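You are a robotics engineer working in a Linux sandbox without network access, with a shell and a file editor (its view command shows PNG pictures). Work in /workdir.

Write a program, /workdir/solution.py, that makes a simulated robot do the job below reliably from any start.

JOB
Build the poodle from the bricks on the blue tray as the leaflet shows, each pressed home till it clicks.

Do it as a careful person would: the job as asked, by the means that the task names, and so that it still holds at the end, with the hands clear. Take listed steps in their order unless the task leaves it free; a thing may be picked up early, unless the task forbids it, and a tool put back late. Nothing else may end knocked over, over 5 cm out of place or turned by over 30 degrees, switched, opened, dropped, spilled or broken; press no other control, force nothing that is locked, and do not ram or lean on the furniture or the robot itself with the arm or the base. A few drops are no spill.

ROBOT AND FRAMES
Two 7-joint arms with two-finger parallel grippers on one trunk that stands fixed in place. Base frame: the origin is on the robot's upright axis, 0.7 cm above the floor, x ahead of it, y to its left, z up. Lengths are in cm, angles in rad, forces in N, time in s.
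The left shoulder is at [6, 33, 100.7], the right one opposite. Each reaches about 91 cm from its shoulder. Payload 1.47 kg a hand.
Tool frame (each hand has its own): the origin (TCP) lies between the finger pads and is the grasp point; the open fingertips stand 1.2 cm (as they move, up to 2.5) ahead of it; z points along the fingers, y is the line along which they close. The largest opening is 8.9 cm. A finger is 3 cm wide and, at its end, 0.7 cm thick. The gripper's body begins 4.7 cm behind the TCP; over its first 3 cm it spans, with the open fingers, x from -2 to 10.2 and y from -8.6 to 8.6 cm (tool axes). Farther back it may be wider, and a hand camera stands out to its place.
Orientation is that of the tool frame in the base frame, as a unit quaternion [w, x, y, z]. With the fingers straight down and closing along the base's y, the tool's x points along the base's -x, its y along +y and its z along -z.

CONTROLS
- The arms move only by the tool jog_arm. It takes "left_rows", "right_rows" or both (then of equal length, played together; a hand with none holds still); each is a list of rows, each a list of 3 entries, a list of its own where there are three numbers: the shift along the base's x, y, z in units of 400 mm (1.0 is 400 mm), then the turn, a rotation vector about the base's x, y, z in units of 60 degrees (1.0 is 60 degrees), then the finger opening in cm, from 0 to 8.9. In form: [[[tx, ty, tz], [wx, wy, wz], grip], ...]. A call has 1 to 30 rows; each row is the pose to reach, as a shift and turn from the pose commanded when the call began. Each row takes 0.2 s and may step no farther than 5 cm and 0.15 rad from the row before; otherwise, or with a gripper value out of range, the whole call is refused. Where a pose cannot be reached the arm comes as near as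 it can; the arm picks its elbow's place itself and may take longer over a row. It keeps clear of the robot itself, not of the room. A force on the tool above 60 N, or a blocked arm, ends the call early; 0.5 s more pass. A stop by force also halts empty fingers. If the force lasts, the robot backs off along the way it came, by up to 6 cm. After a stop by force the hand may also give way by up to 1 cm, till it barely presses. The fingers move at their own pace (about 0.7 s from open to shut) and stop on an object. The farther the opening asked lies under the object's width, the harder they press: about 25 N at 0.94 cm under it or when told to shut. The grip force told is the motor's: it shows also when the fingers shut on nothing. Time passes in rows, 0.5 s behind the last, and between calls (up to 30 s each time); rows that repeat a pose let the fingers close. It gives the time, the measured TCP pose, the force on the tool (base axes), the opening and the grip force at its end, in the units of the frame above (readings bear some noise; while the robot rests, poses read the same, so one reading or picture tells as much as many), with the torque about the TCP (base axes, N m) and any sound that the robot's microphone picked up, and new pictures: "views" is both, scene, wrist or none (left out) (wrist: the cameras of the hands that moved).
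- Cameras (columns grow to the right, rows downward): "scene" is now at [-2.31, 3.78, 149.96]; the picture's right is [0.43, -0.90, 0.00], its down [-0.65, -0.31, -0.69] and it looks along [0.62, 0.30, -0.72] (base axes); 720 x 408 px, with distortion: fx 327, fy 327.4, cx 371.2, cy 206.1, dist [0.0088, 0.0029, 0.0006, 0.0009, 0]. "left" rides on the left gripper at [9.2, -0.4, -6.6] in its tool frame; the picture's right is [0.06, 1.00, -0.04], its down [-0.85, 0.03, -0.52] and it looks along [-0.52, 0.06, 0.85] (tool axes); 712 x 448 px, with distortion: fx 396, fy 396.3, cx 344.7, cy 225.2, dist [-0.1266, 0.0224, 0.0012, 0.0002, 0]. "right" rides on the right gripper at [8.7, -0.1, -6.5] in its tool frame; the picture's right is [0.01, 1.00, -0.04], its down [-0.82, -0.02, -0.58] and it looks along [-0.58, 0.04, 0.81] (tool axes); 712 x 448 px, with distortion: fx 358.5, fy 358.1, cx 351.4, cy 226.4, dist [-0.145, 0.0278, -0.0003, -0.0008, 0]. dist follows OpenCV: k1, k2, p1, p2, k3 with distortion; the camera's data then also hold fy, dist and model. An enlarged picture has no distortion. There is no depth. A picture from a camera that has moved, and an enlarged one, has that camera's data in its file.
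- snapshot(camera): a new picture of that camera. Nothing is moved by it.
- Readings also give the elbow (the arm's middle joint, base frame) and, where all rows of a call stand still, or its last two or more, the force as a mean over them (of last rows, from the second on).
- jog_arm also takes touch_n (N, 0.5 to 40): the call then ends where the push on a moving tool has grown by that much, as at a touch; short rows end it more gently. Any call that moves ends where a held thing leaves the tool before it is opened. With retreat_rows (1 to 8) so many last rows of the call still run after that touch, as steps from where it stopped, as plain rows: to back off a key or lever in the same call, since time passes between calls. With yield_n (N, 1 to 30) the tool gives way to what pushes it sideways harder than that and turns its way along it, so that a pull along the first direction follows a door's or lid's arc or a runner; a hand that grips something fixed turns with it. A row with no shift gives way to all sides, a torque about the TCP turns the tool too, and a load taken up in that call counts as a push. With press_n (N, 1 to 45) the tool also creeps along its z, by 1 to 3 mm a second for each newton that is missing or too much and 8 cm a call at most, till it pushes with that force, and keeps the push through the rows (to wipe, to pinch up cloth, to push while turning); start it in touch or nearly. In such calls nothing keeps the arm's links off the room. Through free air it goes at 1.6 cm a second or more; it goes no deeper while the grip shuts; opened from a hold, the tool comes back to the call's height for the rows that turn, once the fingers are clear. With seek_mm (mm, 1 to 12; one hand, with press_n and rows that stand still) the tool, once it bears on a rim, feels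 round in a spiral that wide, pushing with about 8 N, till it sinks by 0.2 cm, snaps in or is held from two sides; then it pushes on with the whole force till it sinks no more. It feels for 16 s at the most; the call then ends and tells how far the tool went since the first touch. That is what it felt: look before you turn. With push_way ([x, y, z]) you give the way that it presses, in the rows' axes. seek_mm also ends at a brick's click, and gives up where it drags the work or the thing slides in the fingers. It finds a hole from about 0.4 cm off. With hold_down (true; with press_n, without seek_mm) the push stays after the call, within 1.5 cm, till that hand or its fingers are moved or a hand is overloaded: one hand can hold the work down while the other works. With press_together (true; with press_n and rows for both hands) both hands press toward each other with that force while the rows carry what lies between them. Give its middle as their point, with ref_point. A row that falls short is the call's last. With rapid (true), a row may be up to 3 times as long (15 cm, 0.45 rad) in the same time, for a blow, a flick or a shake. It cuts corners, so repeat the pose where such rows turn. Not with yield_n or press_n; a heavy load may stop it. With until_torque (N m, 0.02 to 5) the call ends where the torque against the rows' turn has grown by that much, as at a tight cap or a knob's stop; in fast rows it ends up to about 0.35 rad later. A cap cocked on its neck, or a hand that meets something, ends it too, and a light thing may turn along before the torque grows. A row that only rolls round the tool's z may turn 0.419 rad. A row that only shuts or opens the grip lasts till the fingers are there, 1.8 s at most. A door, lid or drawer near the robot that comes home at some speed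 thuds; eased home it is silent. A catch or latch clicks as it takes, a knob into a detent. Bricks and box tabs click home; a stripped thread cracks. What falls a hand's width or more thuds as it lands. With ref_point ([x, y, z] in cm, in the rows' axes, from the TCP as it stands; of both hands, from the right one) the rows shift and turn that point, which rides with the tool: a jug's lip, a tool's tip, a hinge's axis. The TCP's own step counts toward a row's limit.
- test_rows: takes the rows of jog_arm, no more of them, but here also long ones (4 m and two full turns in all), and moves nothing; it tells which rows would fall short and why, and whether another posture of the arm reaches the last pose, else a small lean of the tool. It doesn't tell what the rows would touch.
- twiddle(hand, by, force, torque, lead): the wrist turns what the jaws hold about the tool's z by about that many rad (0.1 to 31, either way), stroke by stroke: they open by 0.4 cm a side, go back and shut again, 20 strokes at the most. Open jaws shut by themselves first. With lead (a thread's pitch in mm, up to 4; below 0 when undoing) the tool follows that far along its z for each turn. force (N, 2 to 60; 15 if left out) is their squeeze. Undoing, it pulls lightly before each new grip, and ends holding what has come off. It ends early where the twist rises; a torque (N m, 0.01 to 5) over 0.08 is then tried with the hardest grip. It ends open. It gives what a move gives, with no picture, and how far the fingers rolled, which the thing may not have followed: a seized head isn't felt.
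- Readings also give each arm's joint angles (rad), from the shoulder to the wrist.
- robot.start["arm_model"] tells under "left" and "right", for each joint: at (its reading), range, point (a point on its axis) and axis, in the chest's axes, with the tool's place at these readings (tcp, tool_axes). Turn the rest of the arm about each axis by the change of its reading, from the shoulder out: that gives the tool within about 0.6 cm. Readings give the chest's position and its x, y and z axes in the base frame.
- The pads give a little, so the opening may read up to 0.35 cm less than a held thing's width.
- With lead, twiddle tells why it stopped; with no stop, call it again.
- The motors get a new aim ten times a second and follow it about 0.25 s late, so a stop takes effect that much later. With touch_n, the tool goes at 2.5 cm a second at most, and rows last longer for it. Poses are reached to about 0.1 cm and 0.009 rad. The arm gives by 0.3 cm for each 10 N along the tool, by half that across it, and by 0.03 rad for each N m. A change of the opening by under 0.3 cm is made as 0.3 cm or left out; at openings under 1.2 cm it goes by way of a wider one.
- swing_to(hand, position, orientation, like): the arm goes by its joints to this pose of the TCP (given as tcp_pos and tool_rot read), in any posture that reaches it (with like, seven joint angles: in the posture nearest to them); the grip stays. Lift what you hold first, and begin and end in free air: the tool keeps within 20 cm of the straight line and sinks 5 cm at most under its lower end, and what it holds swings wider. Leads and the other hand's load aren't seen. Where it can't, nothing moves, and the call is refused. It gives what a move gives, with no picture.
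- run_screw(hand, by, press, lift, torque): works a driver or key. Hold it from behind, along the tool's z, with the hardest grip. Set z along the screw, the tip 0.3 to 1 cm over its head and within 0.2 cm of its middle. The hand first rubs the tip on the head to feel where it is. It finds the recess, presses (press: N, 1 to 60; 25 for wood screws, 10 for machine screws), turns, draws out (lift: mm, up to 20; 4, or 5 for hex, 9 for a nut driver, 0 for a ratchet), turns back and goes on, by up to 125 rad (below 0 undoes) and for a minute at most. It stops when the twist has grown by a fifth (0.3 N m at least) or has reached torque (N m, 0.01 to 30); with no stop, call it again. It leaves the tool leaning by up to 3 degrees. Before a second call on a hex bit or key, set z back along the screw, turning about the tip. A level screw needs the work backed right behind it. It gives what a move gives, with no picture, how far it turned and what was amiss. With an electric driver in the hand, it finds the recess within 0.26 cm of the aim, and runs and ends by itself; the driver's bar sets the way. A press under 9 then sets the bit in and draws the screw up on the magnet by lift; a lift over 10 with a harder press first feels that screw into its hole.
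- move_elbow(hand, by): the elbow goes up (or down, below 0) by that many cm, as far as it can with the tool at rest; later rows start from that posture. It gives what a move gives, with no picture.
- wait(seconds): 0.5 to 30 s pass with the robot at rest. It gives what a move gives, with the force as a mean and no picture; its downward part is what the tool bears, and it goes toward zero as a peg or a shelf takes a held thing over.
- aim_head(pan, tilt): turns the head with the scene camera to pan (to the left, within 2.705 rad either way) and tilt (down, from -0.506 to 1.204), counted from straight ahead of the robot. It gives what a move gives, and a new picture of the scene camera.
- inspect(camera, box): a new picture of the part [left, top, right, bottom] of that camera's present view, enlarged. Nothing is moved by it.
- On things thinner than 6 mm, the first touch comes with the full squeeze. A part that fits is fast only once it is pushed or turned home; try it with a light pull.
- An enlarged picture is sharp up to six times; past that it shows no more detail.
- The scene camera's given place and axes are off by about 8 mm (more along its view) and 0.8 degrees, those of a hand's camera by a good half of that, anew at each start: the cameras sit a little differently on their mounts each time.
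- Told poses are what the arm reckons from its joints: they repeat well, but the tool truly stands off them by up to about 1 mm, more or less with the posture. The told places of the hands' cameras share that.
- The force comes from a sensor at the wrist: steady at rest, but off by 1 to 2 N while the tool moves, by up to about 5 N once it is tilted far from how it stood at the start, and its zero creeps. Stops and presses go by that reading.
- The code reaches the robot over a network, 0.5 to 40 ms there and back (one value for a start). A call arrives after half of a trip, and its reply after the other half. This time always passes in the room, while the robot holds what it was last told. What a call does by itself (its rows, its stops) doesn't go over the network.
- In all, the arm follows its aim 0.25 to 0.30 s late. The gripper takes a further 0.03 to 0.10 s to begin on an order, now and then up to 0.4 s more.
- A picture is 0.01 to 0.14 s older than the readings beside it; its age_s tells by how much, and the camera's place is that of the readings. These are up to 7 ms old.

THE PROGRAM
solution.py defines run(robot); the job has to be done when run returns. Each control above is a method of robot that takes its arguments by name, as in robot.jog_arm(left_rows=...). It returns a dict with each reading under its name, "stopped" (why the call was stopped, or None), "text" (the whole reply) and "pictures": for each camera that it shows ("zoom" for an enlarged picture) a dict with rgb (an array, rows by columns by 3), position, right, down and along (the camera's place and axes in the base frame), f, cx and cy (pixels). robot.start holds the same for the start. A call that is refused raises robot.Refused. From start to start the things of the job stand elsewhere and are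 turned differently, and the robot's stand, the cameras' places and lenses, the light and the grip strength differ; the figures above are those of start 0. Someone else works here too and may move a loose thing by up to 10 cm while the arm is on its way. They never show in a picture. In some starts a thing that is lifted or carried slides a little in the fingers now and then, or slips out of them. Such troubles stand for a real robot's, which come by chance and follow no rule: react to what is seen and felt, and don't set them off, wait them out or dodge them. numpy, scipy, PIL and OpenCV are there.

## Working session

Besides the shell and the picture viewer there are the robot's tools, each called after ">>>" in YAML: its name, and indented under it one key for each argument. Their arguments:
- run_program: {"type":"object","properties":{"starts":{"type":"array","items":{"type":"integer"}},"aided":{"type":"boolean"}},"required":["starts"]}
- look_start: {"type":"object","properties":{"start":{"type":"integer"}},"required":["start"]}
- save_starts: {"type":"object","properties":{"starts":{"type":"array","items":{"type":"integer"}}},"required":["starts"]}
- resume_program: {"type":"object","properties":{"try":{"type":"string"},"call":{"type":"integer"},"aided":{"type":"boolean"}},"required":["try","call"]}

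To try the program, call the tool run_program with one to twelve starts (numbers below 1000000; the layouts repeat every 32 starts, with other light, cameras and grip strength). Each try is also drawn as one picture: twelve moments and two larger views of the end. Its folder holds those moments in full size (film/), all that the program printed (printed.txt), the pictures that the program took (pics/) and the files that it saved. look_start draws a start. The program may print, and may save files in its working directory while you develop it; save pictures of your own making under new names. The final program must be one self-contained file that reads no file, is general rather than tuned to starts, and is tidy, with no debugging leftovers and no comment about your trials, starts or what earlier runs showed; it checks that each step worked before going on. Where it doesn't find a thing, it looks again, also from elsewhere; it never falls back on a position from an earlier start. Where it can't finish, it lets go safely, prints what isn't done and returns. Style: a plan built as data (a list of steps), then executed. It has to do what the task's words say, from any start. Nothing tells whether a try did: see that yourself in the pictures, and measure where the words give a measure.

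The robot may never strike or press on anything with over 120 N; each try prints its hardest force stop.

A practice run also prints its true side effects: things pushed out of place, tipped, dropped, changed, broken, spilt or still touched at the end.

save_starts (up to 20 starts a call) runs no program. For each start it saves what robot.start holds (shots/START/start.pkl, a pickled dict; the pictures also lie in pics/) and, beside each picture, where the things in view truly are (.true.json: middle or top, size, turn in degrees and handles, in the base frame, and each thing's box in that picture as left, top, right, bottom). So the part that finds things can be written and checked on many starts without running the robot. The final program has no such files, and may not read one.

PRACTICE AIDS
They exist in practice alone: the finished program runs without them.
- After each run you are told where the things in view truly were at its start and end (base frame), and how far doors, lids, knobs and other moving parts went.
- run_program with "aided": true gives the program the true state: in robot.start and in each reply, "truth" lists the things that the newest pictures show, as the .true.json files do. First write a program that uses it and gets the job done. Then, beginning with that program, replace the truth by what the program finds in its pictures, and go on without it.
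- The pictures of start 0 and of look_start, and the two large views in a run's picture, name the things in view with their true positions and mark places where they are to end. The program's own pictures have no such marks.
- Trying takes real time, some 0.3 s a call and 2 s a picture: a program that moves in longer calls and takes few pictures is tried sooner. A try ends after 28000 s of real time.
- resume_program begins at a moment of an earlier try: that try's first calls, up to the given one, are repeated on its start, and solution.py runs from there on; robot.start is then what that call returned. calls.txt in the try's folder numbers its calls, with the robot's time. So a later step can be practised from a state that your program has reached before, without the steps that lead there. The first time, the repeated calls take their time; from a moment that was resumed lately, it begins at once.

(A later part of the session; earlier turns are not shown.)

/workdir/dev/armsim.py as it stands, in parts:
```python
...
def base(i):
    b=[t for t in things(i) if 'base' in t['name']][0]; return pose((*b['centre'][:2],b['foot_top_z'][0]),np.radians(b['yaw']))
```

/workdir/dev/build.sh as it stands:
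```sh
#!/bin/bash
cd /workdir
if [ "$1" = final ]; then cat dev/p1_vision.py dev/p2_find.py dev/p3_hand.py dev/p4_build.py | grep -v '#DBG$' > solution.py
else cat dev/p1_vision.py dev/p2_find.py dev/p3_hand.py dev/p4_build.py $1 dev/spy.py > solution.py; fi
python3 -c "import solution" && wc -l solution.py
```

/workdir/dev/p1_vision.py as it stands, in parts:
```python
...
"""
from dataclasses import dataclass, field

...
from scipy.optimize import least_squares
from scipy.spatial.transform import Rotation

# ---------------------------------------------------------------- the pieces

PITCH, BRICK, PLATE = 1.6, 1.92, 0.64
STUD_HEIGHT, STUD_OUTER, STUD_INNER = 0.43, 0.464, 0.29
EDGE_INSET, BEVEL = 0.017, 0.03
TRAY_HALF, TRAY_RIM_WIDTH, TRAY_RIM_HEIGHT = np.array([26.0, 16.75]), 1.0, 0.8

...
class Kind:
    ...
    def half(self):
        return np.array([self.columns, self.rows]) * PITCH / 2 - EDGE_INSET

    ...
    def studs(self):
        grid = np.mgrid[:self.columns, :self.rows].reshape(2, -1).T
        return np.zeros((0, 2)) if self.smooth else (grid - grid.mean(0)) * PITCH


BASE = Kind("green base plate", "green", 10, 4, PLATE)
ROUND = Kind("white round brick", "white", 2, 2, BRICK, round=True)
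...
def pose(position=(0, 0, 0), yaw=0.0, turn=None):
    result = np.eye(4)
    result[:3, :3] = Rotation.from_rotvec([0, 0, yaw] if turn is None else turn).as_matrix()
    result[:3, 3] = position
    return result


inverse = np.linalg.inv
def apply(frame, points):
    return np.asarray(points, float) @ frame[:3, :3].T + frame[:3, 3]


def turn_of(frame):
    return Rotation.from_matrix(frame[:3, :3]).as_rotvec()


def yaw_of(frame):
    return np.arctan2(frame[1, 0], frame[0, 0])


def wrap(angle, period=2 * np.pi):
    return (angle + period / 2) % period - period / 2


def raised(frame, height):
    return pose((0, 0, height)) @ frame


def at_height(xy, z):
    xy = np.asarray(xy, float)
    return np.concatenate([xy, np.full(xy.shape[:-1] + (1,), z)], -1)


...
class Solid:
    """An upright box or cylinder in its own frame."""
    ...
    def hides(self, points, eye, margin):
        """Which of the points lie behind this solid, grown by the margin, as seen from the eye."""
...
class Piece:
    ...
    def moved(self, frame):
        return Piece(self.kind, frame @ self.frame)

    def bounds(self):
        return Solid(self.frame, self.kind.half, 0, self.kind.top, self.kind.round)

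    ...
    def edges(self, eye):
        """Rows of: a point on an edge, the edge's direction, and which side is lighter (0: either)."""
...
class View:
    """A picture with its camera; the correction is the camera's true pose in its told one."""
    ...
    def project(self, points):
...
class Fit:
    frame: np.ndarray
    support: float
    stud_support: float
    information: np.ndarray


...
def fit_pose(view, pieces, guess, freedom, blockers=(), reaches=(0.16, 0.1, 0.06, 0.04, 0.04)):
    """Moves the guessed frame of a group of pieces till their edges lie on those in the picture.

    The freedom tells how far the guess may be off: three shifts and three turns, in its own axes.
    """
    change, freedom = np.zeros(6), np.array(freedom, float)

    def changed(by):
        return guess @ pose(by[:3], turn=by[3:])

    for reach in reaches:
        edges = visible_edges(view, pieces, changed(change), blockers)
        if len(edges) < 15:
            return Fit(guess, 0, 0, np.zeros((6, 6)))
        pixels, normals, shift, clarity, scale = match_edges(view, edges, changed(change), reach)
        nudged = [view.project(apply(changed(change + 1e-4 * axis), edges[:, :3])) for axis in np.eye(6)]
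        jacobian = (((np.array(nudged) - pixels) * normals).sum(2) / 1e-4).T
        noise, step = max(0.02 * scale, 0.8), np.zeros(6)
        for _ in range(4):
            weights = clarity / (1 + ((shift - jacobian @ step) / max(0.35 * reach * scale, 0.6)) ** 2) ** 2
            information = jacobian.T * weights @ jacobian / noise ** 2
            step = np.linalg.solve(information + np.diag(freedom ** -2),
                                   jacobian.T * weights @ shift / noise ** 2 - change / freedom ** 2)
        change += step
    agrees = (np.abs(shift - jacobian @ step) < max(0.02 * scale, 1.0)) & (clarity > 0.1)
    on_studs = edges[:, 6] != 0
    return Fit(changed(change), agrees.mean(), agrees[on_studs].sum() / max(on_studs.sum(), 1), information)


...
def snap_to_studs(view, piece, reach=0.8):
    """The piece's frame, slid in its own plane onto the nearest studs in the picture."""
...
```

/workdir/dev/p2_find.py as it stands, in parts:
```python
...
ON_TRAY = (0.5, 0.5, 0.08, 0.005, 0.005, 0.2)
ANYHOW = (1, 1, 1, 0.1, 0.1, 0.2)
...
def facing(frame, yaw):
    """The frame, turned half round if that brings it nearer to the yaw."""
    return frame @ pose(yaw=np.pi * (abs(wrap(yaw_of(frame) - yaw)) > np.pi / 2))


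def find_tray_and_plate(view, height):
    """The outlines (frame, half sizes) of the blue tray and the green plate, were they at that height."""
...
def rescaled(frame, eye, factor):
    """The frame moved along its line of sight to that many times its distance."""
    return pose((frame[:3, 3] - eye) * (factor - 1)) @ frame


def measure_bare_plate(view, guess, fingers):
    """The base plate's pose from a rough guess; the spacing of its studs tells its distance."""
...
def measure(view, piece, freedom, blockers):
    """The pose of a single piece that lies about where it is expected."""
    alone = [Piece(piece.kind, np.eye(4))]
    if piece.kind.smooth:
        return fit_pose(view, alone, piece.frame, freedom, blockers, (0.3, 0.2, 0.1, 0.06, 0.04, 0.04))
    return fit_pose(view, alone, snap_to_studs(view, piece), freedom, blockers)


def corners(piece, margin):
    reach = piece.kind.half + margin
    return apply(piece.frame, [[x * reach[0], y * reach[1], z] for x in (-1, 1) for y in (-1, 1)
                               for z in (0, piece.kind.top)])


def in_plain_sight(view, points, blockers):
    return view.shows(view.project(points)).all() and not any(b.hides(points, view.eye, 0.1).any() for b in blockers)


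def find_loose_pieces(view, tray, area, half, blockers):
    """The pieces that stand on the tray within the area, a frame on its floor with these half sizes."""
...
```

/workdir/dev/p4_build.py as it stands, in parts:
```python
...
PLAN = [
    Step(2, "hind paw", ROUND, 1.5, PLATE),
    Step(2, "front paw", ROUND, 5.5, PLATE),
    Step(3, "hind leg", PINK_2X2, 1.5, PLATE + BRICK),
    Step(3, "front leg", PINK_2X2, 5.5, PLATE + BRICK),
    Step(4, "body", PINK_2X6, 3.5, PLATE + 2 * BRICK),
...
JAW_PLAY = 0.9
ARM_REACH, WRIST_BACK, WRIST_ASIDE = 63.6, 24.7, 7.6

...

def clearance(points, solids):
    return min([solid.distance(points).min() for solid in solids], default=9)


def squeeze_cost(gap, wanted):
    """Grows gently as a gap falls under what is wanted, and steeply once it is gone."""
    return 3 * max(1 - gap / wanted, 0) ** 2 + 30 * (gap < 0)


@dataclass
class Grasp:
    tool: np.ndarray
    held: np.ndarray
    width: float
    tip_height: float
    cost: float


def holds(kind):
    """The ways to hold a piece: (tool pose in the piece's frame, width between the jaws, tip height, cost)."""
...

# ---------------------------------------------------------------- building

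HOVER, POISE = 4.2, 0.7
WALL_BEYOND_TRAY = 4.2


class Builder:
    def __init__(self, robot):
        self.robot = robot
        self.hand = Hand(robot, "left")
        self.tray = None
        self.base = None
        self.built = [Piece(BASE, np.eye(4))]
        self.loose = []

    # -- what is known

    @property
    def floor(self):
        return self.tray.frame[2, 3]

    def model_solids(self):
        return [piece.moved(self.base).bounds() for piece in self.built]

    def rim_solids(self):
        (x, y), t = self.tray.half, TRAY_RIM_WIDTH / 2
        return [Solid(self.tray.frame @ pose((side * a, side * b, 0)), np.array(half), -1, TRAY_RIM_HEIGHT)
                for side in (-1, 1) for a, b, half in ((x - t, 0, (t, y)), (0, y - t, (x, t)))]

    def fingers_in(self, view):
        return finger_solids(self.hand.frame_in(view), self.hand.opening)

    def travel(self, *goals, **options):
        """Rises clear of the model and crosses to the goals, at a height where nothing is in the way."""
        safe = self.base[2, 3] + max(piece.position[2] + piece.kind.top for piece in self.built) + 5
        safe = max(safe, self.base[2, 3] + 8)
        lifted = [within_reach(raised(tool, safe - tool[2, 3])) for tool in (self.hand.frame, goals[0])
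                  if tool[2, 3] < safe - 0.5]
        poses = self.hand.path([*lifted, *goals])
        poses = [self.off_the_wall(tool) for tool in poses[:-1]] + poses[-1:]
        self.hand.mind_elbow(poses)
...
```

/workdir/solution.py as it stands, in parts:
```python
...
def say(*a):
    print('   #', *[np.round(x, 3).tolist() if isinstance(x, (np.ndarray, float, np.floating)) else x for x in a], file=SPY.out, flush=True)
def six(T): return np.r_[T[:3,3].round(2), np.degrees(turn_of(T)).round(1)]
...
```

View /workdir/dev/b.png

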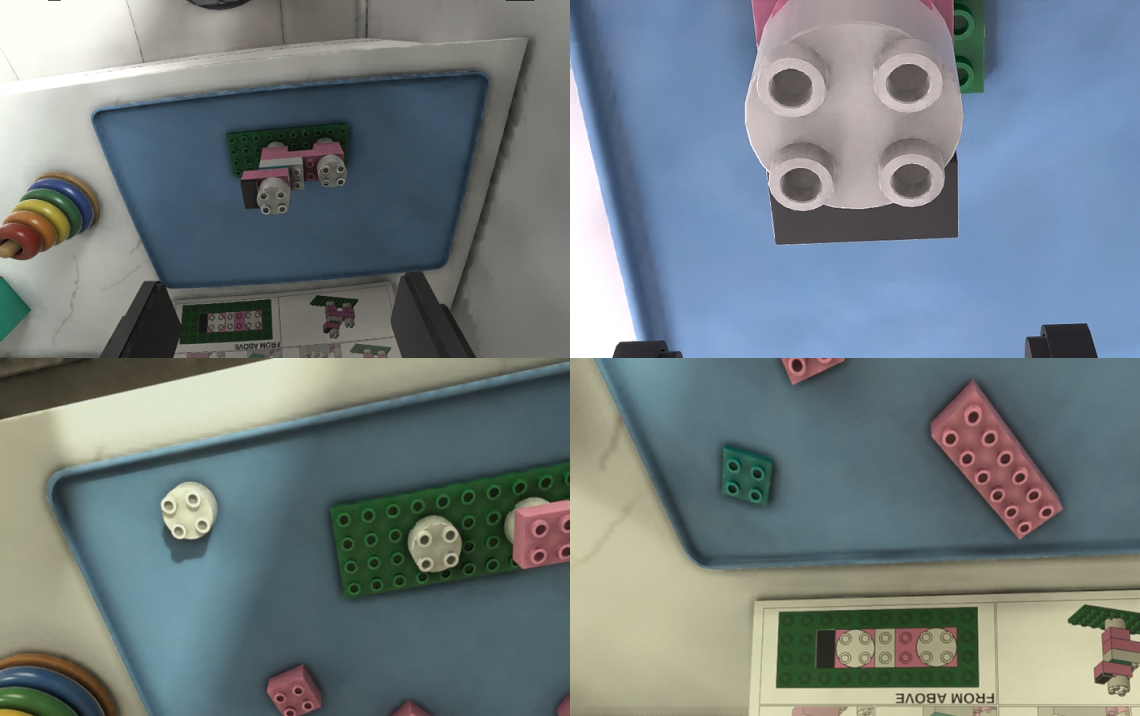

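```bash
cd /workdir && cat > dev/p3_hand.py <<'EOF'


# ---------------------------------------------------------------- the hand

FINGERS_DOWN = pose(turn=(0, np.pi, 0))
SHOULDER = np.array([6.0, 33.0, 100.7])
WRIST_MIDDLE = -2.6
ELBOW_INWARD = [-1.15, -0.8, 0.6, 1.85, 0.45, 2.0, 2.5]
ARM_REACH, WRIST_BACK, WRIST_ASIDE = 63.6, 24.7, 7.6
WIDE_OPEN = 8.9


def fingertip(opening):
    """How far the fingertips stand ahead of the TCP; they swing on a link as they close."""
    return np.sqrt(5.5 ** 2 - (opening / 2 - 0.9) ** 2) - 3.0


def finger_solids(tool, opening):
    tip, solids = fingertip(opening), []
    for side in (-1, 1):
        for thickness, end in ((0.7, tip), (1.4, tip - 1.6)):
            middle = tool @ pose((0, side * (opening + thickness) / 2, 0))
            solids.append(Solid(middle, np.array([1.55, thickness / 2]), -4.7, end))
    return solids


def finger_points(opening):
    """Points on the fingers, in the tool frame."""
    tip = fingertip(opening)
    return np.array([[x, side * (opening / 2 + out), tip - up] for x in np.linspace(-1.5, 1.5, 7) for side in (-1, 1)
                     for out, up in ((0, 0), (0.7, 0), (0.7, 0.9), (0, 1.8), (1.4, 1.8), (1.4, 3))])


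def body_points(opening):
    """Points on the gripper's links, camera, housing and wrist, in the tool frame."""
    links = [[x, side * (4.3 + opening / 2), z] for x in (-2, 2) for side in (-1, 1) for z in (-4.5, -8)]
    camera = [[x, y, z] for x in (5, 8.5, 12) for y in (-4.5, 0, 4.5) for z in (-4.5, -11)]
    wrist = [[5.5 * np.cos(a), 5.5 * np.sin(a), z] for a in np.arange(12) * np.pi / 6 for z in (-11, -28)]
    return np.array(links + camera + wrist)


def tool_pose(position, heading, lean=(0, 0, 0)):
    """Fingers down; at heading 0 the camera is on the robot's side of them."""
    return pose(position, turn=lean) @ pose(yaw=heading) @ FINGERS_DOWN


def lean_of(tool):
    axis = np.cross([0, 0, -1], tool[:3, 2])
    return axis / np.sinc(np.arccos(np.clip(-tool[2, 2], -1, 1)) / np.pi)


def bearing(position):
    return np.arctan2(position[1] - SHOULDER[1], position[0] - SHOULDER[0])


def twist_of(tool):
    """How far the last wrist joint stands from its middle."""
    return wrap(yaw_of(pose(turn=-lean_of(tool)) @ tool @ FINGERS_DOWN) - bearing(tool[:3, 3]) - WRIST_MIDDLE)


def heading_of(tool):
    """The tool's heading, unwrapped to the turn that the wrist can make."""
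    return bearing(tool[:3, 3]) + WRIST_MIDDLE + twist_of(tool)


def overreach(tool):
    """By how much the wrist would lie beyond the arm's easy reach."""
    out = apply(tool, (0, 0, -WRIST_BACK)) - SHOULDER
    along = out @ tool[:3, 2]
    return np.hypot(np.sqrt(out @ out - along ** 2) - WRIST_ASIDE, along) - ARM_REACH


def within_reach(tool, pivot=None):
    """The pose, leaning toward the shoulder about the pivot as far as it must to be reached."""
    pivot = tool[:3, 3] if pivot is None else pivot
    axis = np.cross(pivot - SHOULDER, (0, 0, 1))
    nod = pose(pivot, turn=0.02 * axis / np.linalg.norm(axis)) @ pose(-pivot)
    for _ in range(30):
        if overreach(tool) < -1:
            break
        tool = nod @ tool
    return tool


def lookout(position, heading=0.0):
    """A pose there whose camera looks along the heading, as nearly as the wrist allows."""
    return within_reach(tool_pose(position, min(wrap(heading), bearing(position) + 0.2)))


class Chain:
    """The left arm's joints, from the robot's own model of them."""

    def __init__(self, start):
        model = start["arm_model"]["left"]
        self.chest = pose(start["chest position"])
        self.chest[:3, :3] = np.transpose(start["chest axes"])
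        self.rest, self.limits = np.array(model["at"]), np.array(model["range"])
        self.points, self.axes = np.array(model["point"]), np.array(model["axis"])
        self.tool = pose(model["tcp"])
        self.tool[:3, :3] = np.transpose(model["tool_axes"])

    def forward(self, angles):
        """The tool's pose, the elbow's position, and how the tool moves (m, rad) with each joint."""
        turns = Rotation.from_rotvec(self.axes * (angles - self.rest)[:, None]).as_matrix()
        frame, link, points, axes = self.chest, np.eye(4), [], []
        for turn, point, axis in zip(turns, self.points, self.axes):
            points.append(apply(frame, point))
            axes.append(frame[:3, :3] @ axis)
            link[:3, :3], link[:3, 3] = turn, point - turn @ point
            frame = frame @ link
        tool = frame @ self.tool
        return tool, points[3], np.c_[np.cross(axes, tool[:3, 3] - points) / 100, axes].T

    def follow(self, angles, goal):
        """The joints after a jog to a nearby pose, which changes them as little as it can."""
        for _ in range(2):
            tool, _, jacobian = self.forward(angles)
            gap = np.r_[(goal - tool)[:3, 3] / 100, turn_of(goal @ inverse(tool))]
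            angles = angles + jacobian.T @ np.linalg.solve(jacobian @ jacobian.T + 1e-4 * np.eye(6), gap)
        return angles

    def swivels(self, angles):
        """Postures with the same tool pose and the elbow higher or lower on its side."""
        tool, postures = self.forward(angles)[0], [angles]
        for up in (-1, 1):
            posture = angles
            for _ in range(8):
                idle = 0.15 * np.linalg.svd(self.forward(posture)[2])[2][-1]
                posture = max((self.follow(posture + way * idle, tool) for way in (-1, 1)),
                              key=lambda option: up * self.forward(option)[1][2])
                postures.append(posture)
        return postures

    def leeway(self, angles, poses):
        """The least margin along a jog: the elbow is to stay high and inward, and no joint at its end."""
        margins = []
        for goal in poses:
            angles = self.follow(angles, goal)
            elbow = self.forward(angles)[1] - SHOULDER
            inward = np.cross(goal[:3, 3] - SHOULDER, (0, 0, 1))
            margins += [elbow @ inward / np.linalg.norm(inward) - 7, elbow[1] + 25, elbow[2] - 10,
                        30 * (np.min([angles - self.limits[:, 0], self.limits[:, 1] - angles]) - 0.05)]
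        return min(margins)


class Hand:
    """The left arm with its gripper and camera."""

    def __init__(self, robot):
        self.robot, self.reading = robot, robot.start
        self.chain = Chain(robot.start)
        self.grip = WIDE_OPEN
        self.correction = np.eye(4)
        self.lens = self.look()
        self.mount = inverse(self.frame) @ self.lens.told

    def call(self, control, **arguments):
        try:
            return getattr(self.robot, control)(**arguments)
        except self.robot.Refused as refusal:
            raise Trouble(f"{control} was refused: {refusal}") from refusal

    @property
    def frame(self):
        w, x, y, z = self.reading["left_tool_rot"]
        return pose(self.position, turn=Rotation.from_quat([x, y, z, w]).as_rotvec())

    @property
    def position(self):
        return np.array(self.reading["left_tcp_pos"], float)

    @property
    def opening(self):
        return self.reading["left_gripper_width"]

    def heard(self, sound):
        return sound in str(self.reading.get("heard", ""))

    def path(self, goals, stride=4.0):
        """Poses, a row apart, from where the tool is through the goals."""
        knots = [np.r_[tool[:3, 3], heading_of(tool), lean_of(tool)] for tool in [self.frame, *goals]]
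        poses = []
        for a, b in zip(knots, knots[1:]):
            count = int(max(np.linalg.norm((b - a)[:3]) / stride, np.linalg.norm((b - a)[3:]) / 0.13)) + 1
            poses += [tool_pose(knot[:3], knot[3], knot[4:]) for knot in np.linspace(a, b, count + 1)[1:]]
        return poses

    def move(self, *goals, grip=None, stride=4.0, rest=0, **options):
        """Goes through the goals, or stays without any; tells why it was stopped, if it was."""
        self.grip = self.grip if grip is None else min(grip, WIDE_OPEN)
        poses = self.path(goals, stride) or [self.frame]
        poses += poses[-1:] * rest
        for first in range(0, len(poses), 23):
            start = self.frame
            rows = [[((goal - start)[:3, 3] / 40).tolist(), (turn_of(goal @ inverse(start)) * 3 / np.pi).tolist(),
                     float(self.grip)] for goal in poses[first:first + 23]]
            self.reading = self.call("jog_arm", left_rows=rows, **options)
            if self.reading["stopped"]:
                break
        return self.reading["stopped"]

    def glide(self, *goals, **options):
        """A move that is to meet nothing."""
        stopped = self.move(*goals, **options)
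        if stopped:
            raise Trouble(stopped)

    def push_down(self, force, rows):
        self.move(rest=rows, press_n=force, yield_n=1.5, push_way=[0, 0, -1])

    def tuck_in_elbow(self):
        tool = lookout(self.position)
        x, y, z, w = Rotation.from_matrix(tool[:3, :3]).as_quat().tolist()
        self.reading = self.call("swing_to", hand="left", position=tool[:3, 3].tolist(), orientation=[w, x, y, z],
                                 like=ELBOW_INWARD)

    def mind_elbow(self, poses):
        """Raises or lowers the elbow if it would stray on the way through these poses."""
        chain, angles = self.chain, np.array(self.reading["left_joint angles"])
        if chain.leeway(angles, poses) < 0:
            best = max(chain.swivels(angles), key=lambda posture: chain.leeway(posture, poses))
            rise = chain.forward(best)[1][2] - chain.forward(angles)[1][2]
            say('elbow', chain.leeway(angles, poses), chain.leeway(best, poses), chain.forward(best)[1])  #DBG
            if abs(rise) > 0.5:
                self.reading = self.call("move_elbow", hand="left", by=float(rise))

    def look(self, points=None):
        """A picture from the hand's camera, enlarged to the given points if there are any."""
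        if points is None:
            return View(self.call("snapshot", camera="left")["pictures"]["left"], self.correction)
        self.lens.frame = self.frame @ self.mount @ self.correction
        pixels = self.lens.project(points)
        low = np.clip(pixels.min(0), 0, self.lens.size - 60)
        high = np.clip(pixels.max(0), low + 60, self.lens.size)
        reply = self.call("inspect", camera="left", box=[*low.tolist(), *high.tolist()])
        return View(reply["pictures"]["zoom"], self.correction)

    def frame_in(self, view):
        """The tool's pose at the moment of a picture."""
        return view.told @ inverse(self.mount)

    def fingers_in(self, view):
        return finger_solids(self.frame_in(view), self.opening)


def park_right_hand(robot):
    """Moves the right hand aside if it stands where the left one is to work."""
    shift = np.array([0, min(-36 - robot.start["right_tcp_pos"][1], 0), 0])
    if shift.any():
        rise = np.array([0, 0, max(121 - robot.start["right_tcp_pos"][2], 0)])
        shifts = np.r_[np.linspace(0, rise, 6), np.linspace(rise, rise + shift, 16)]
        robot.jog_arm(right_rows=[[(row / 40).tolist(), [0, 0, 0], WIDE_OPEN] for row in shifts])
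EOF
python3 - <<'EOF'
s=open('/workdir/dev/p1_vision.py').read()
s=s.replace("from dataclasses import dataclass, field","from collections import Counter\nfrom dataclasses import dataclass")
s=s.replace("""    stud_support: float
    information: np.ndarray
""","")
s=s.replace("return Fit(guess, 0, 0, np.zeros((6, 6)))","return Fit(guess, 0)")
s=s.replace("""    on_studs = edges[:, 6] != 0
    return Fit(changed(change), agrees.mean(), agrees[on_studs].sum() / max(on_studs.sum(), 1), information)""","    return Fit(changed(change), agrees.mean())")
s=s.replace('''from scipy.spatial.transform import Rotation

''','''from scipy.spatial.transform import Rotation


class Trouble(Exception):
    """Something did not go as planned."""


''')
open('/workdir/dev/p1_vision.py','w').write(s)

s=open('/workdir/dev/p4_build.py').read()
a=s.index('ARM_REACH, WRIST_BACK'); b=s.index('def clearance(')
s=s[:a]+'\n\n'+s[b:]
a=s.index('# ---------------------------------------------------------------- building')
s=s[:a]+'''# ---------------------------------------------------------------- building

HOVER, POISE = 4.2, 0.7
WALL_BEYOND_TRAY = 4.2
ATTEMPTS = 6


class Builder:
    def __init__(self, robot):
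        self.hand = Hand(robot)
        self.tray = None
        self.base = None
        self.built = [Piece(BASE, np.eye(4))]
        self.loose = []
        self.held = None
        self.taken_from = None

    # -- what is known

    @property
    def floor(self):
        return self.tray.frame[2, 3]

    @property
    def steps_left(self):
        return PLAN[len(self.built) - 1:]

    def missing(self):
        return Counter(step.kind for step in self.steps_left) - Counter(piece.kind for piece in self.loose)

    def model_solids(self):
        return [piece.moved(self.base).bounds() for piece in self.built]

    def model_corners(self, margin):
        return np.vstack([corners(piece.moved(self.base), margin) for piece in self.built])

    def rim_solids(self):
        (x, y), t = self.tray.half, TRAY_RIM_WIDTH / 2
        return [Solid(self.tray.frame @ pose((side * a, side * b, 0)), np.array(half), -1, TRAY_RIM_HEIGHT)
                for side in (-1, 1) for a, b, half in ((x - t, 0, (t, y)), (0, y - t, (x, t)))]

    def wall_gap(self, points):
        return apply(inverse(self.tray.frame), points)[:, 0].min() + self.tray.half[0] + WALL_BEYOND_TRAY

    # -- moving about

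    def off_the_wall(self, tool):
        if self.tray is None:
            return tool
        lacking = 1 - self.wall_gap(apply(tool, body_points(self.hand.opening)))
        return pose(self.tray.frame[:3, 0] * max(lacking, 0)) @ tool

    def travel(self, *goals, **options):
        """Rises clear of the model and crosses to the goals, at a height where nothing is in the way."""
        safe = max(self.model_corners(0)[:, 2].max() + 5, self.base[2, 3] + 8)
        lifted = [within_reach(raised(tool, safe - tool[2, 3])) for tool in (self.hand.frame, goals[0])
                  if tool[2, 3] < safe - 0.5]
        poses = self.hand.path([*lifted, *goals])
        poses = [self.off_the_wall(tool) for tool in poses[:-1]] + poses[-1:]
        self.hand.mind_elbow(poses)
        self.hand.glide(*poses, rest=1, **options)

    def overview(self):
        """A wide picture of the whole tray."""
        self.travel(lookout(apply(self.base, (0, -5, 33)), yaw_of(self.base) + np.pi / 2), grip=WIDE_OPEN)
        return self.hand.look()

    # -- getting ready

    def find_plate_roughly(self):
        start = self.hand.position
        for shift in ((0, 0, 0), (0, -12, 6), (-6, -6, 10), (8, -18, 8)):
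            if any(shift):
                self.hand.glide(lookout(start + shift), grip=WIDE_OPEN, rest=1)
            view = self.hand.look()
            try:
                _, (frame, half) = find_tray_and_plate(view, start[2] - 28)
            except Trouble:
                continue
            return raised(rescaled(frame, view.eye, BASE.half[0] / half[0]), -PLATE)
        raise Trouble("the blue tray with the green base plate was not found")

    def sight_plate(self):
        view = self.hand.look(self.model_corners(1.5))
        fit = measure_bare_plate(view, self.base, self.hand.fingers_in(view))
        say('plate', six(fit.frame), fit.support)  #DBG
        if fit.support < 0.5:
            raise Trouble("the base plate's studs are not where its outline was")
        self.base = fit.frame
        return view.told, inverse(view.frame) @ fit.frame

    def feel_floor(self):
        """The height of the tray's floor, from a touch on the base plate's studs."""
        hand, jaws = self.hand, 3 * PITCH - 0.7
        touch = tool_pose(apply(self.base, (0, 0, BASE.top + fingertip(jaws))), yaw_of(self.base))
        hand.glide(raised(touch, 1.6), grip=jaws)
        felt = hand.move(raised(touch, -1.6), stride=0.15, touch_n=3)
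        floor = hand.position[2] - fingertip(jaws) - BASE.top
        hand.move(raised(hand.frame, 10), grip=WIDE_OPEN, stride=2, rest=1)
        if not felt:
            raise Trouble("the base plate was not felt")
        return floor

    def calibrate(self):
        """Finds the camera's true place on the hand from views of the plate from all sides."""
        wide = self.overview()
        self.base = raised(find_tray_and_plate(wide, self.base[2, 3] + PLATE)[1][0], -PLATE)
        self.sight_plate()
        sights = []
        for x, y, turn in ((0, 2, 1.3), (-2, 0, -np.pi), (0, -2, -np.pi / 2), (3, 0, 0)):
            self.travel(tool_pose(apply(self.base, (x, y, 11)), yaw_of(self.base) + turn))
            sights.append(self.sight_plate())
        floor = self.feel_floor()
        sights.append(self.sight_plate())

        def misfit(values):
            correction, plate = pose(values[:3], turn=values[3:6]), pose((*values[6:8], floor), values[8])
            errors = [inverse(plate) @ told @ correction @ seen for told, seen in sights]
            return np.r_[np.ravel([(error[:3, 3] / 0.06, turn_of(error) / 0.003) for error in errors]),
                         values[:3] / 0.5, values[3:6] / 0.01]

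        result = least_squares(misfit, np.r_[np.zeros(6), self.base[:2, 3], yaw_of(self.base)])
        say('calib', result.x, floor, np.abs(result.fun).max())  #DBG
        if np.abs(result.fun).max() > 5:
            raise Trouble("the views of the base plate do not agree")
        self.hand.correction = pose(result.x[:3], turn=result.x[3:6])
        self.base = pose((*result.x[6:8], floor), result.x[8])
        wide.frame = wide.told @ self.hand.correction
        (frame, half), _ = find_tray_and_plate(wide, floor + TRAY_RIM_HEIGHT / 2)
        self.tray = Solid(raised(frame, -TRAY_RIM_HEIGHT / 2), half, -50, 50)
        say('tray', six(self.tray.frame), half)  #DBG

    def get_ready(self):
        if self.base is None:
            self.hand.tuck_in_elbow()
            self.base = self.find_plate_roughly()
        self.calibrate()

    # -- finding the pieces

    def scan(self, area, half):
        """Looks at a part of the tray and notes the pieces there."""
        outline = half * [[1, 0], [-1, 0], [0, 1], [0, -1]]
        view = self.hand.look(apply(area, np.r_[at_height(outline, 0), at_height(outline, ROUND.top)]))
        found = find_loose_pieces(view, self.tray, area, half + 2, self.hand.fingers_in(view) + self.model_solids())
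        found = [piece for piece in found if clearance(piece.position, self.model_solids()[:1]) > 0.5]
        self.loose = found + [old for old in self.loose if clearance(old.position, [p.bounds() for p in found]) > 0.5]
        say('scan', [(p.kind.name, p.position.round(1).tolist()) for p in found])  #DBG
        return found

    def survey(self):
        """Looks over the tray, part by part, till every piece that is still needed has been seen."""
        quarter = self.tray.half / 2
        for parts in (((-1, -1), (1, -1), (1, 1), (-1, 1)), ((-1, 0), (1, 0), (0, 0.6), (0, -1))):
            areas = [self.tray.frame @ pose((*(quarter - 0.5) * part, 0)) for part in parts]
            while areas and self.missing():
                areas.sort(key=lambda frame: -np.linalg.norm(frame[:3, 3] - self.hand.position))
                area = areas.pop()
                position = apply(area, (-0.3 * apply(inverse(self.tray.frame), area[:3, 3])[0], -4, 28))
                self.travel(lookout(position, yaw_of(area) + np.pi / 2), grip=WIDE_OPEN)
                self.scan(area, quarter + (5, 4))

    def look_closely(self, piece, heading):
        """Goes over a piece and measures it and its neighbours."""
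        over = tool_pose(piece.position + (0, 0, 14), heading)
        self.travel(self.off_the_wall(within_reach(over, piece.position)), grip=6.0)
        self.loose.remove(piece)
        area = pose(at_height(piece.position[:2], self.floor), heading)
        same = [other for other in self.scan(area, np.full(2, piece.kind.half[0] + 3.5)) if other.kind == piece.kind]
        if not same:
            raise Trouble(f"the {piece.kind.name} is no longer where it was")
        return min(same, key=lambda other: np.linalg.norm(other.position - piece.position))

    # -- picking up

    def overhang_cost(self, points):
        """Beyond the tray stand a wall, the leaflet and toys; the hand is to stay over the tray."""
        right, far = apply(inverse(self.tray.frame), points).max(0)[:2] - self.tray.half
        return squeeze_cost(self.wall_gap(points), 1.5) + squeeze_cost(4 - right, 3) + squeeze_cost(7.5 - far, 4)

    def choose_grasp(self, step, piece):
        """The hold that leaves most room, both on the tray and on the model."""
        model = self.model_solids()
        near = [other.bounds() for other in self.loose
                if other is not piece and np.linalg.norm(other.position - piece.position) < 13]
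        around = near + self.rim_solids() + model
        seat = Piece(step.kind, self.base @ step.seat)
        best = None
        for hold, width, tip_height, cost in sorted(holds(step.kind), key=lambda way: way[3]):
            if best and cost > best.cost:
                break
            fingers, body = finger_points(width + JAW_PLAY), body_points(width + JAW_PLAY)
            placing = seat.frame @ hold
            eye = (placing @ self.hand.mount)[:3, 3]
            cost += squeeze_cost(clearance(apply(placing, fingers), model[1:]) + 0.1, 0.2)
            cost += 4 * np.mean(np.any([solid.hides(corners(seat, 0), eye, -0.5) for solid in model], 0))
            cost += squeeze_cost(2.6 - abs(twist_of(placing)), 0.3)
            cost += 0.3 * (placing[:3, 0] @ self.base[:3, 0] + 1)
            for turn in np.arange(0, 6.2, step.kind.symmetry):
                tool = piece.frame @ pose(yaw=turn) @ hold
                total = (cost + squeeze_cost(2.85 - abs(twist_of(tool)), 0.3) + squeeze_cost(-overreach(tool), 0.3)
                         + 0.1 * abs(heading_of(tool) - heading_of(placing)))
                if best and total > best.cost:
                    continue
                total += (squeeze_cost(clearance(apply(tool, fingers), around), 0.6)
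                          + squeeze_cost(clearance(apply(tool, body), model), 2)
                          + self.overhang_cost(apply(tool, body)))
                if not best or total < best.cost:
                    best = Grasp(piece, tool, inverse(hold), width, tip_height, total)
        return best

    def select(self, step):
        """Finds the piece of the step's kind that is easiest to take, and how to take it."""
        self.survey()
        grasps = [self.choose_grasp(step, piece) for piece in self.loose if piece.kind == step.kind]
        if not grasps:
            raise Trouble(f"no {step.kind.name} stands on the tray")
        grasp = min(grasps, key=lambda option: option.cost)
        return self.choose_grasp(step, self.look_closely(grasp.piece, heading_of(grasp.tool)))

    def pick_up(self, grasp):
        hand, piece, opening = self.hand, grasp.piece, grasp.width + JAW_PLAY
        say('grasp', six(FINGERS_DOWN @ grasp.held), 'cost', grasp.cost, 'twist', twist_of(grasp.tool), 'over', overreach(grasp.tool))  #DBG
        above = raised(grasp.tool, ROUND.top + 0.5 - grasp.tip_height)
        self.travel(within_reach(raised(above, 5)), above, grip=opening)
        self.loose.remove(piece)
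        view = hand.look(corners(piece, 1))
        fit = measure(view, piece, ON_TRAY, hand.fingers_in(view) + self.model_solids())
        say('above', six(inverse(piece.frame) @ fit.frame), fit.support)  #DBG
        if fit.support < 0.45 or offset_between(piece, fit.frame) > 0.35:
            raise Trouble(f"the {piece.kind.name} is no longer where it was")
        goal = grasp.tool
        if grasp.tip_height < 0.5:
            if not hand.move(raised(goal, -0.6), stride=0.3, touch_n=3) or hand.position[2] > goal[2, 3] + 0.2:
                raise Trouble("the fingertips did not meet the tray beside the piece")
            say('tray felt at', hand.position[2] - goal[2, 3])  #DBG
            lift = grasp.tip_height + max(fingertip(grasp.width) - fingertip(opening), 0)
            hand.move(raised(goal, hand.position[2] + lift - goal[2, 3]))
        else:
            hand.glide(goal, stride=0.5, touch_n=4)
        hand.move(grip=0)
        if abs(hand.opening - grasp.width) > 0.35:
            raise Trouble("the fingers did not close on the piece")
        self.taken_from = goal @ grasp.held
        self.held = Piece(piece.kind, inverse(hand.frame) @ self.taken_from)
        self.held.frame[1, 3] = 0
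        hand.glide(above)

    def set_down(self):
        """Puts the held piece back where it was taken from."""
        place = self.taken_from @ inverse(self.held.frame)
        self.travel(raised(place, 3))
        self.hand.move(raised(place, -0.5), stride=0.3, touch_n=3)

    def let_go(self):
        self.held = None
        self.hand.move(grip=self.hand.opening + JAW_PLAY)
        self.hand.move(raised(self.hand.frame, 5))

    # -- putting on

    def blockers_in(self, view):
        carried = [self.held.moved(self.hand.frame_in(view)).bounds()] if self.held else []
        return self.hand.fingers_in(view) + carried

    def measure_held(self):
        view = self.hand.look(corners(self.held.moved(self.hand.frame), 1.2))
        tool, kind = self.hand.frame_in(view), self.held.kind
        freedom = (0.3, 0.3, 0.05, 0.02, 0.02, 0.02) if kind.smooth else ANYHOW
        fit = measure(view, self.held.moved(tool), freedom, self.hand.fingers_in(view) + self.model_solids())
        say('held', six(FINGERS_DOWN @ inverse(tool) @ fit.frame), 'change', six(inverse(tool @ self.held.frame) @ fit.frame), fit.support)  #DBG
        if fit.support < 0.45:
            raise Trouble("the piece does not sit in the fingers as it should")
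        self.held = Piece(kind, inverse(tool) @ fit.frame)

    def measure_model(self, view, blockers):
        guesses = self.base, snap_to_studs(view, Piece(BASE, self.base))
        fits = [fit_pose(view, self.built, guess, ON_TRAY, blockers) for guess in guesses]
        fit = max(fits, key=lambda option: option.support)
        rival = max(fit_pose(view, self.built, fit.frame @ pose(PITCH * shift), ON_TRAY, blockers, (0.04,)).support
                    for shift in np.r_[np.eye(3)[:2], -np.eye(3)[:2]])
        say('model', six(fit.frame), 'change', six(inverse(self.base) @ fit.frame), fit.support, rival)  #DBG
        if fit.support < max(0.5, rival - 0.04):
            raise Trouble("the model is not where it was")
        self.base = fit.frame

    def find_model_again(self):
        wide = self.overview()
        try:
            self.measure_model(self.hand.look(self.model_corners(2)), [])
        except Trouble:
            outline = find_tray_and_plate(wide, self.floor + PLATE)[1][0]
            self.base = facing(raised(outline, -PLATE), yaw_of(self.base))
            self.measure_model(self.hand.look(self.model_corners(2)), [])

    def aim(self, step, height, stand_off=0.0):
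        """The tool's pose that holds the piece so far over its seat."""
        return self.base @ pose((stand_off, 0, height)) @ step.seat @ inverse(self.held.frame)

    def line_up(self, step):
        """Brings the held piece just over its studs, by the camera."""
        hand = self.hand
        self.travel(self.aim(step, HOVER, step.stand_off))
        self.measure_held()
        view = hand.look(self.model_corners(0.5))
        self.measure_model(view, self.blockers_in(view))
        hand.glide(self.aim(step, HOVER - 1, step.stand_off), self.aim(step, POISE, step.stand_off), stride=1, rest=2)
        self.measure_held()
        for _ in range(3):
            if np.linalg.norm((self.aim(step, POISE) - hand.frame)[:2, 3]) < 0.04:
                break
            hand.glide(self.aim(step, POISE), rest=1)

    def press_home(self, step):
        """Presses harder and harder till the piece clicks; tells whether it did."""
        hand, home = self.hand, self.aim(step, 0)
        hand.move(raised(home, -0.3), stride=0.1, touch_n=3)
        say('touch', (hand.frame - home)[:3, 3])  #DBG
        clicked = hand.heard("click")
        for force in (14, 22, 32, 44):
            if not clicked:
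                hand.push_down(force, 5)
                clicked = hand.heard("click")
        say('pressed', (hand.frame - home)[:3, 3], clicked)  #DBG
        hand.push_down(2, 3)
        return clicked or hand.heard("click")

    def put_on(self, step):
        for _ in range(3):
            self.line_up(step)
            if self.press_home(step):
                return
        raise Trouble("the piece did not click")

    def check_seated(self, step):
        piece = Piece(step.kind, step.seat)
        view = self.hand.look(corners(piece.moved(self.base), 2.5))
        self.measure_model(view, self.blockers_in(view) + [piece.moved(self.base).bounds()])
        freedom = ON_TRAY if step.kind.smooth else ANYHOW
        fit = measure(view, piece.moved(self.base), freedom, self.blockers_in(view) + self.model_solids())
        say('seated', six(inverse(self.base @ step.seat) @ fit.frame), fit.support, offset_between(piece.moved(self.base), fit.frame))  #DBG
        if fit.support < 0.45 or offset_between(piece.moved(self.base), fit.frame) > 0.2:
            raise Trouble("the piece is not seen on its seat")
        self.built.append(piece)

    # -- the whole job

    def carry_out(self, step):
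        say('=====', step.part)  #DBG
        self.pick_up(self.select(step))
        self.put_on(step)
        self.let_go()
        self.check_seated(step)

    def recover(self):
        """Empties the hand safely and takes a fresh look."""
        self.hand.look()  #DBG
        if self.held and self.hand.opening > 0.3:
            self.set_down()
        self.let_go()
        if self.tray:
            self.find_model_again()

    def insist(self, what, action, *arguments):
        """Does the action, and starts it over after any trouble."""
        for attempt in range(ATTEMPTS):
            try:
                if attempt:
                    self.recover()
                return action(*arguments)
            except Trouble as trouble:
                print(f"{what}: {trouble}")
                say('TROUBLE', trouble)  #DBG
        raise Trouble(f"{what} failed {ATTEMPTS} times")


def run(robot):
    park_right_hand(robot)
    builder = Builder(robot)
    try:
        builder.insist("getting ready", builder.get_ready)
        for step in PLAN:
            builder.insist(step.part, builder.carry_out, step)
        builder.overview()
        print("done")
    except Trouble as trouble:
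        print("TROUBLE", trouble)
        builder.hand.look()
'''
s=s.replace('''class Grasp:
    tool''','''class Grasp:
    piece: Piece
    tool''')
open('/workdir/dev/p4_build.py','w').write(s)
s=open('/workdir/dev/p2_find.py').read()
s=s.replace('''def in_plain_sight(''','''def offset_between(piece, frame):
    """How far a corner of the piece would move at most, were it put at that frame."""
    return np.linalg.norm(corners(piece, 0) - corners(Piece(piece.kind, frame), 0), axis=1).max()


def in_plain_sight(''')
open('/workdir/dev/p2_find.py','w').write(s)
EOF
sed -i 's/^ATTEMPTS = 6/ATTEMPTS = 3/' dev/p4_build.py
dev/build.sh; python3 -m pyflakes solution.py 2>&1 | head
```

```text
1232 solution.py
python3.13: No module named pyflakes
```

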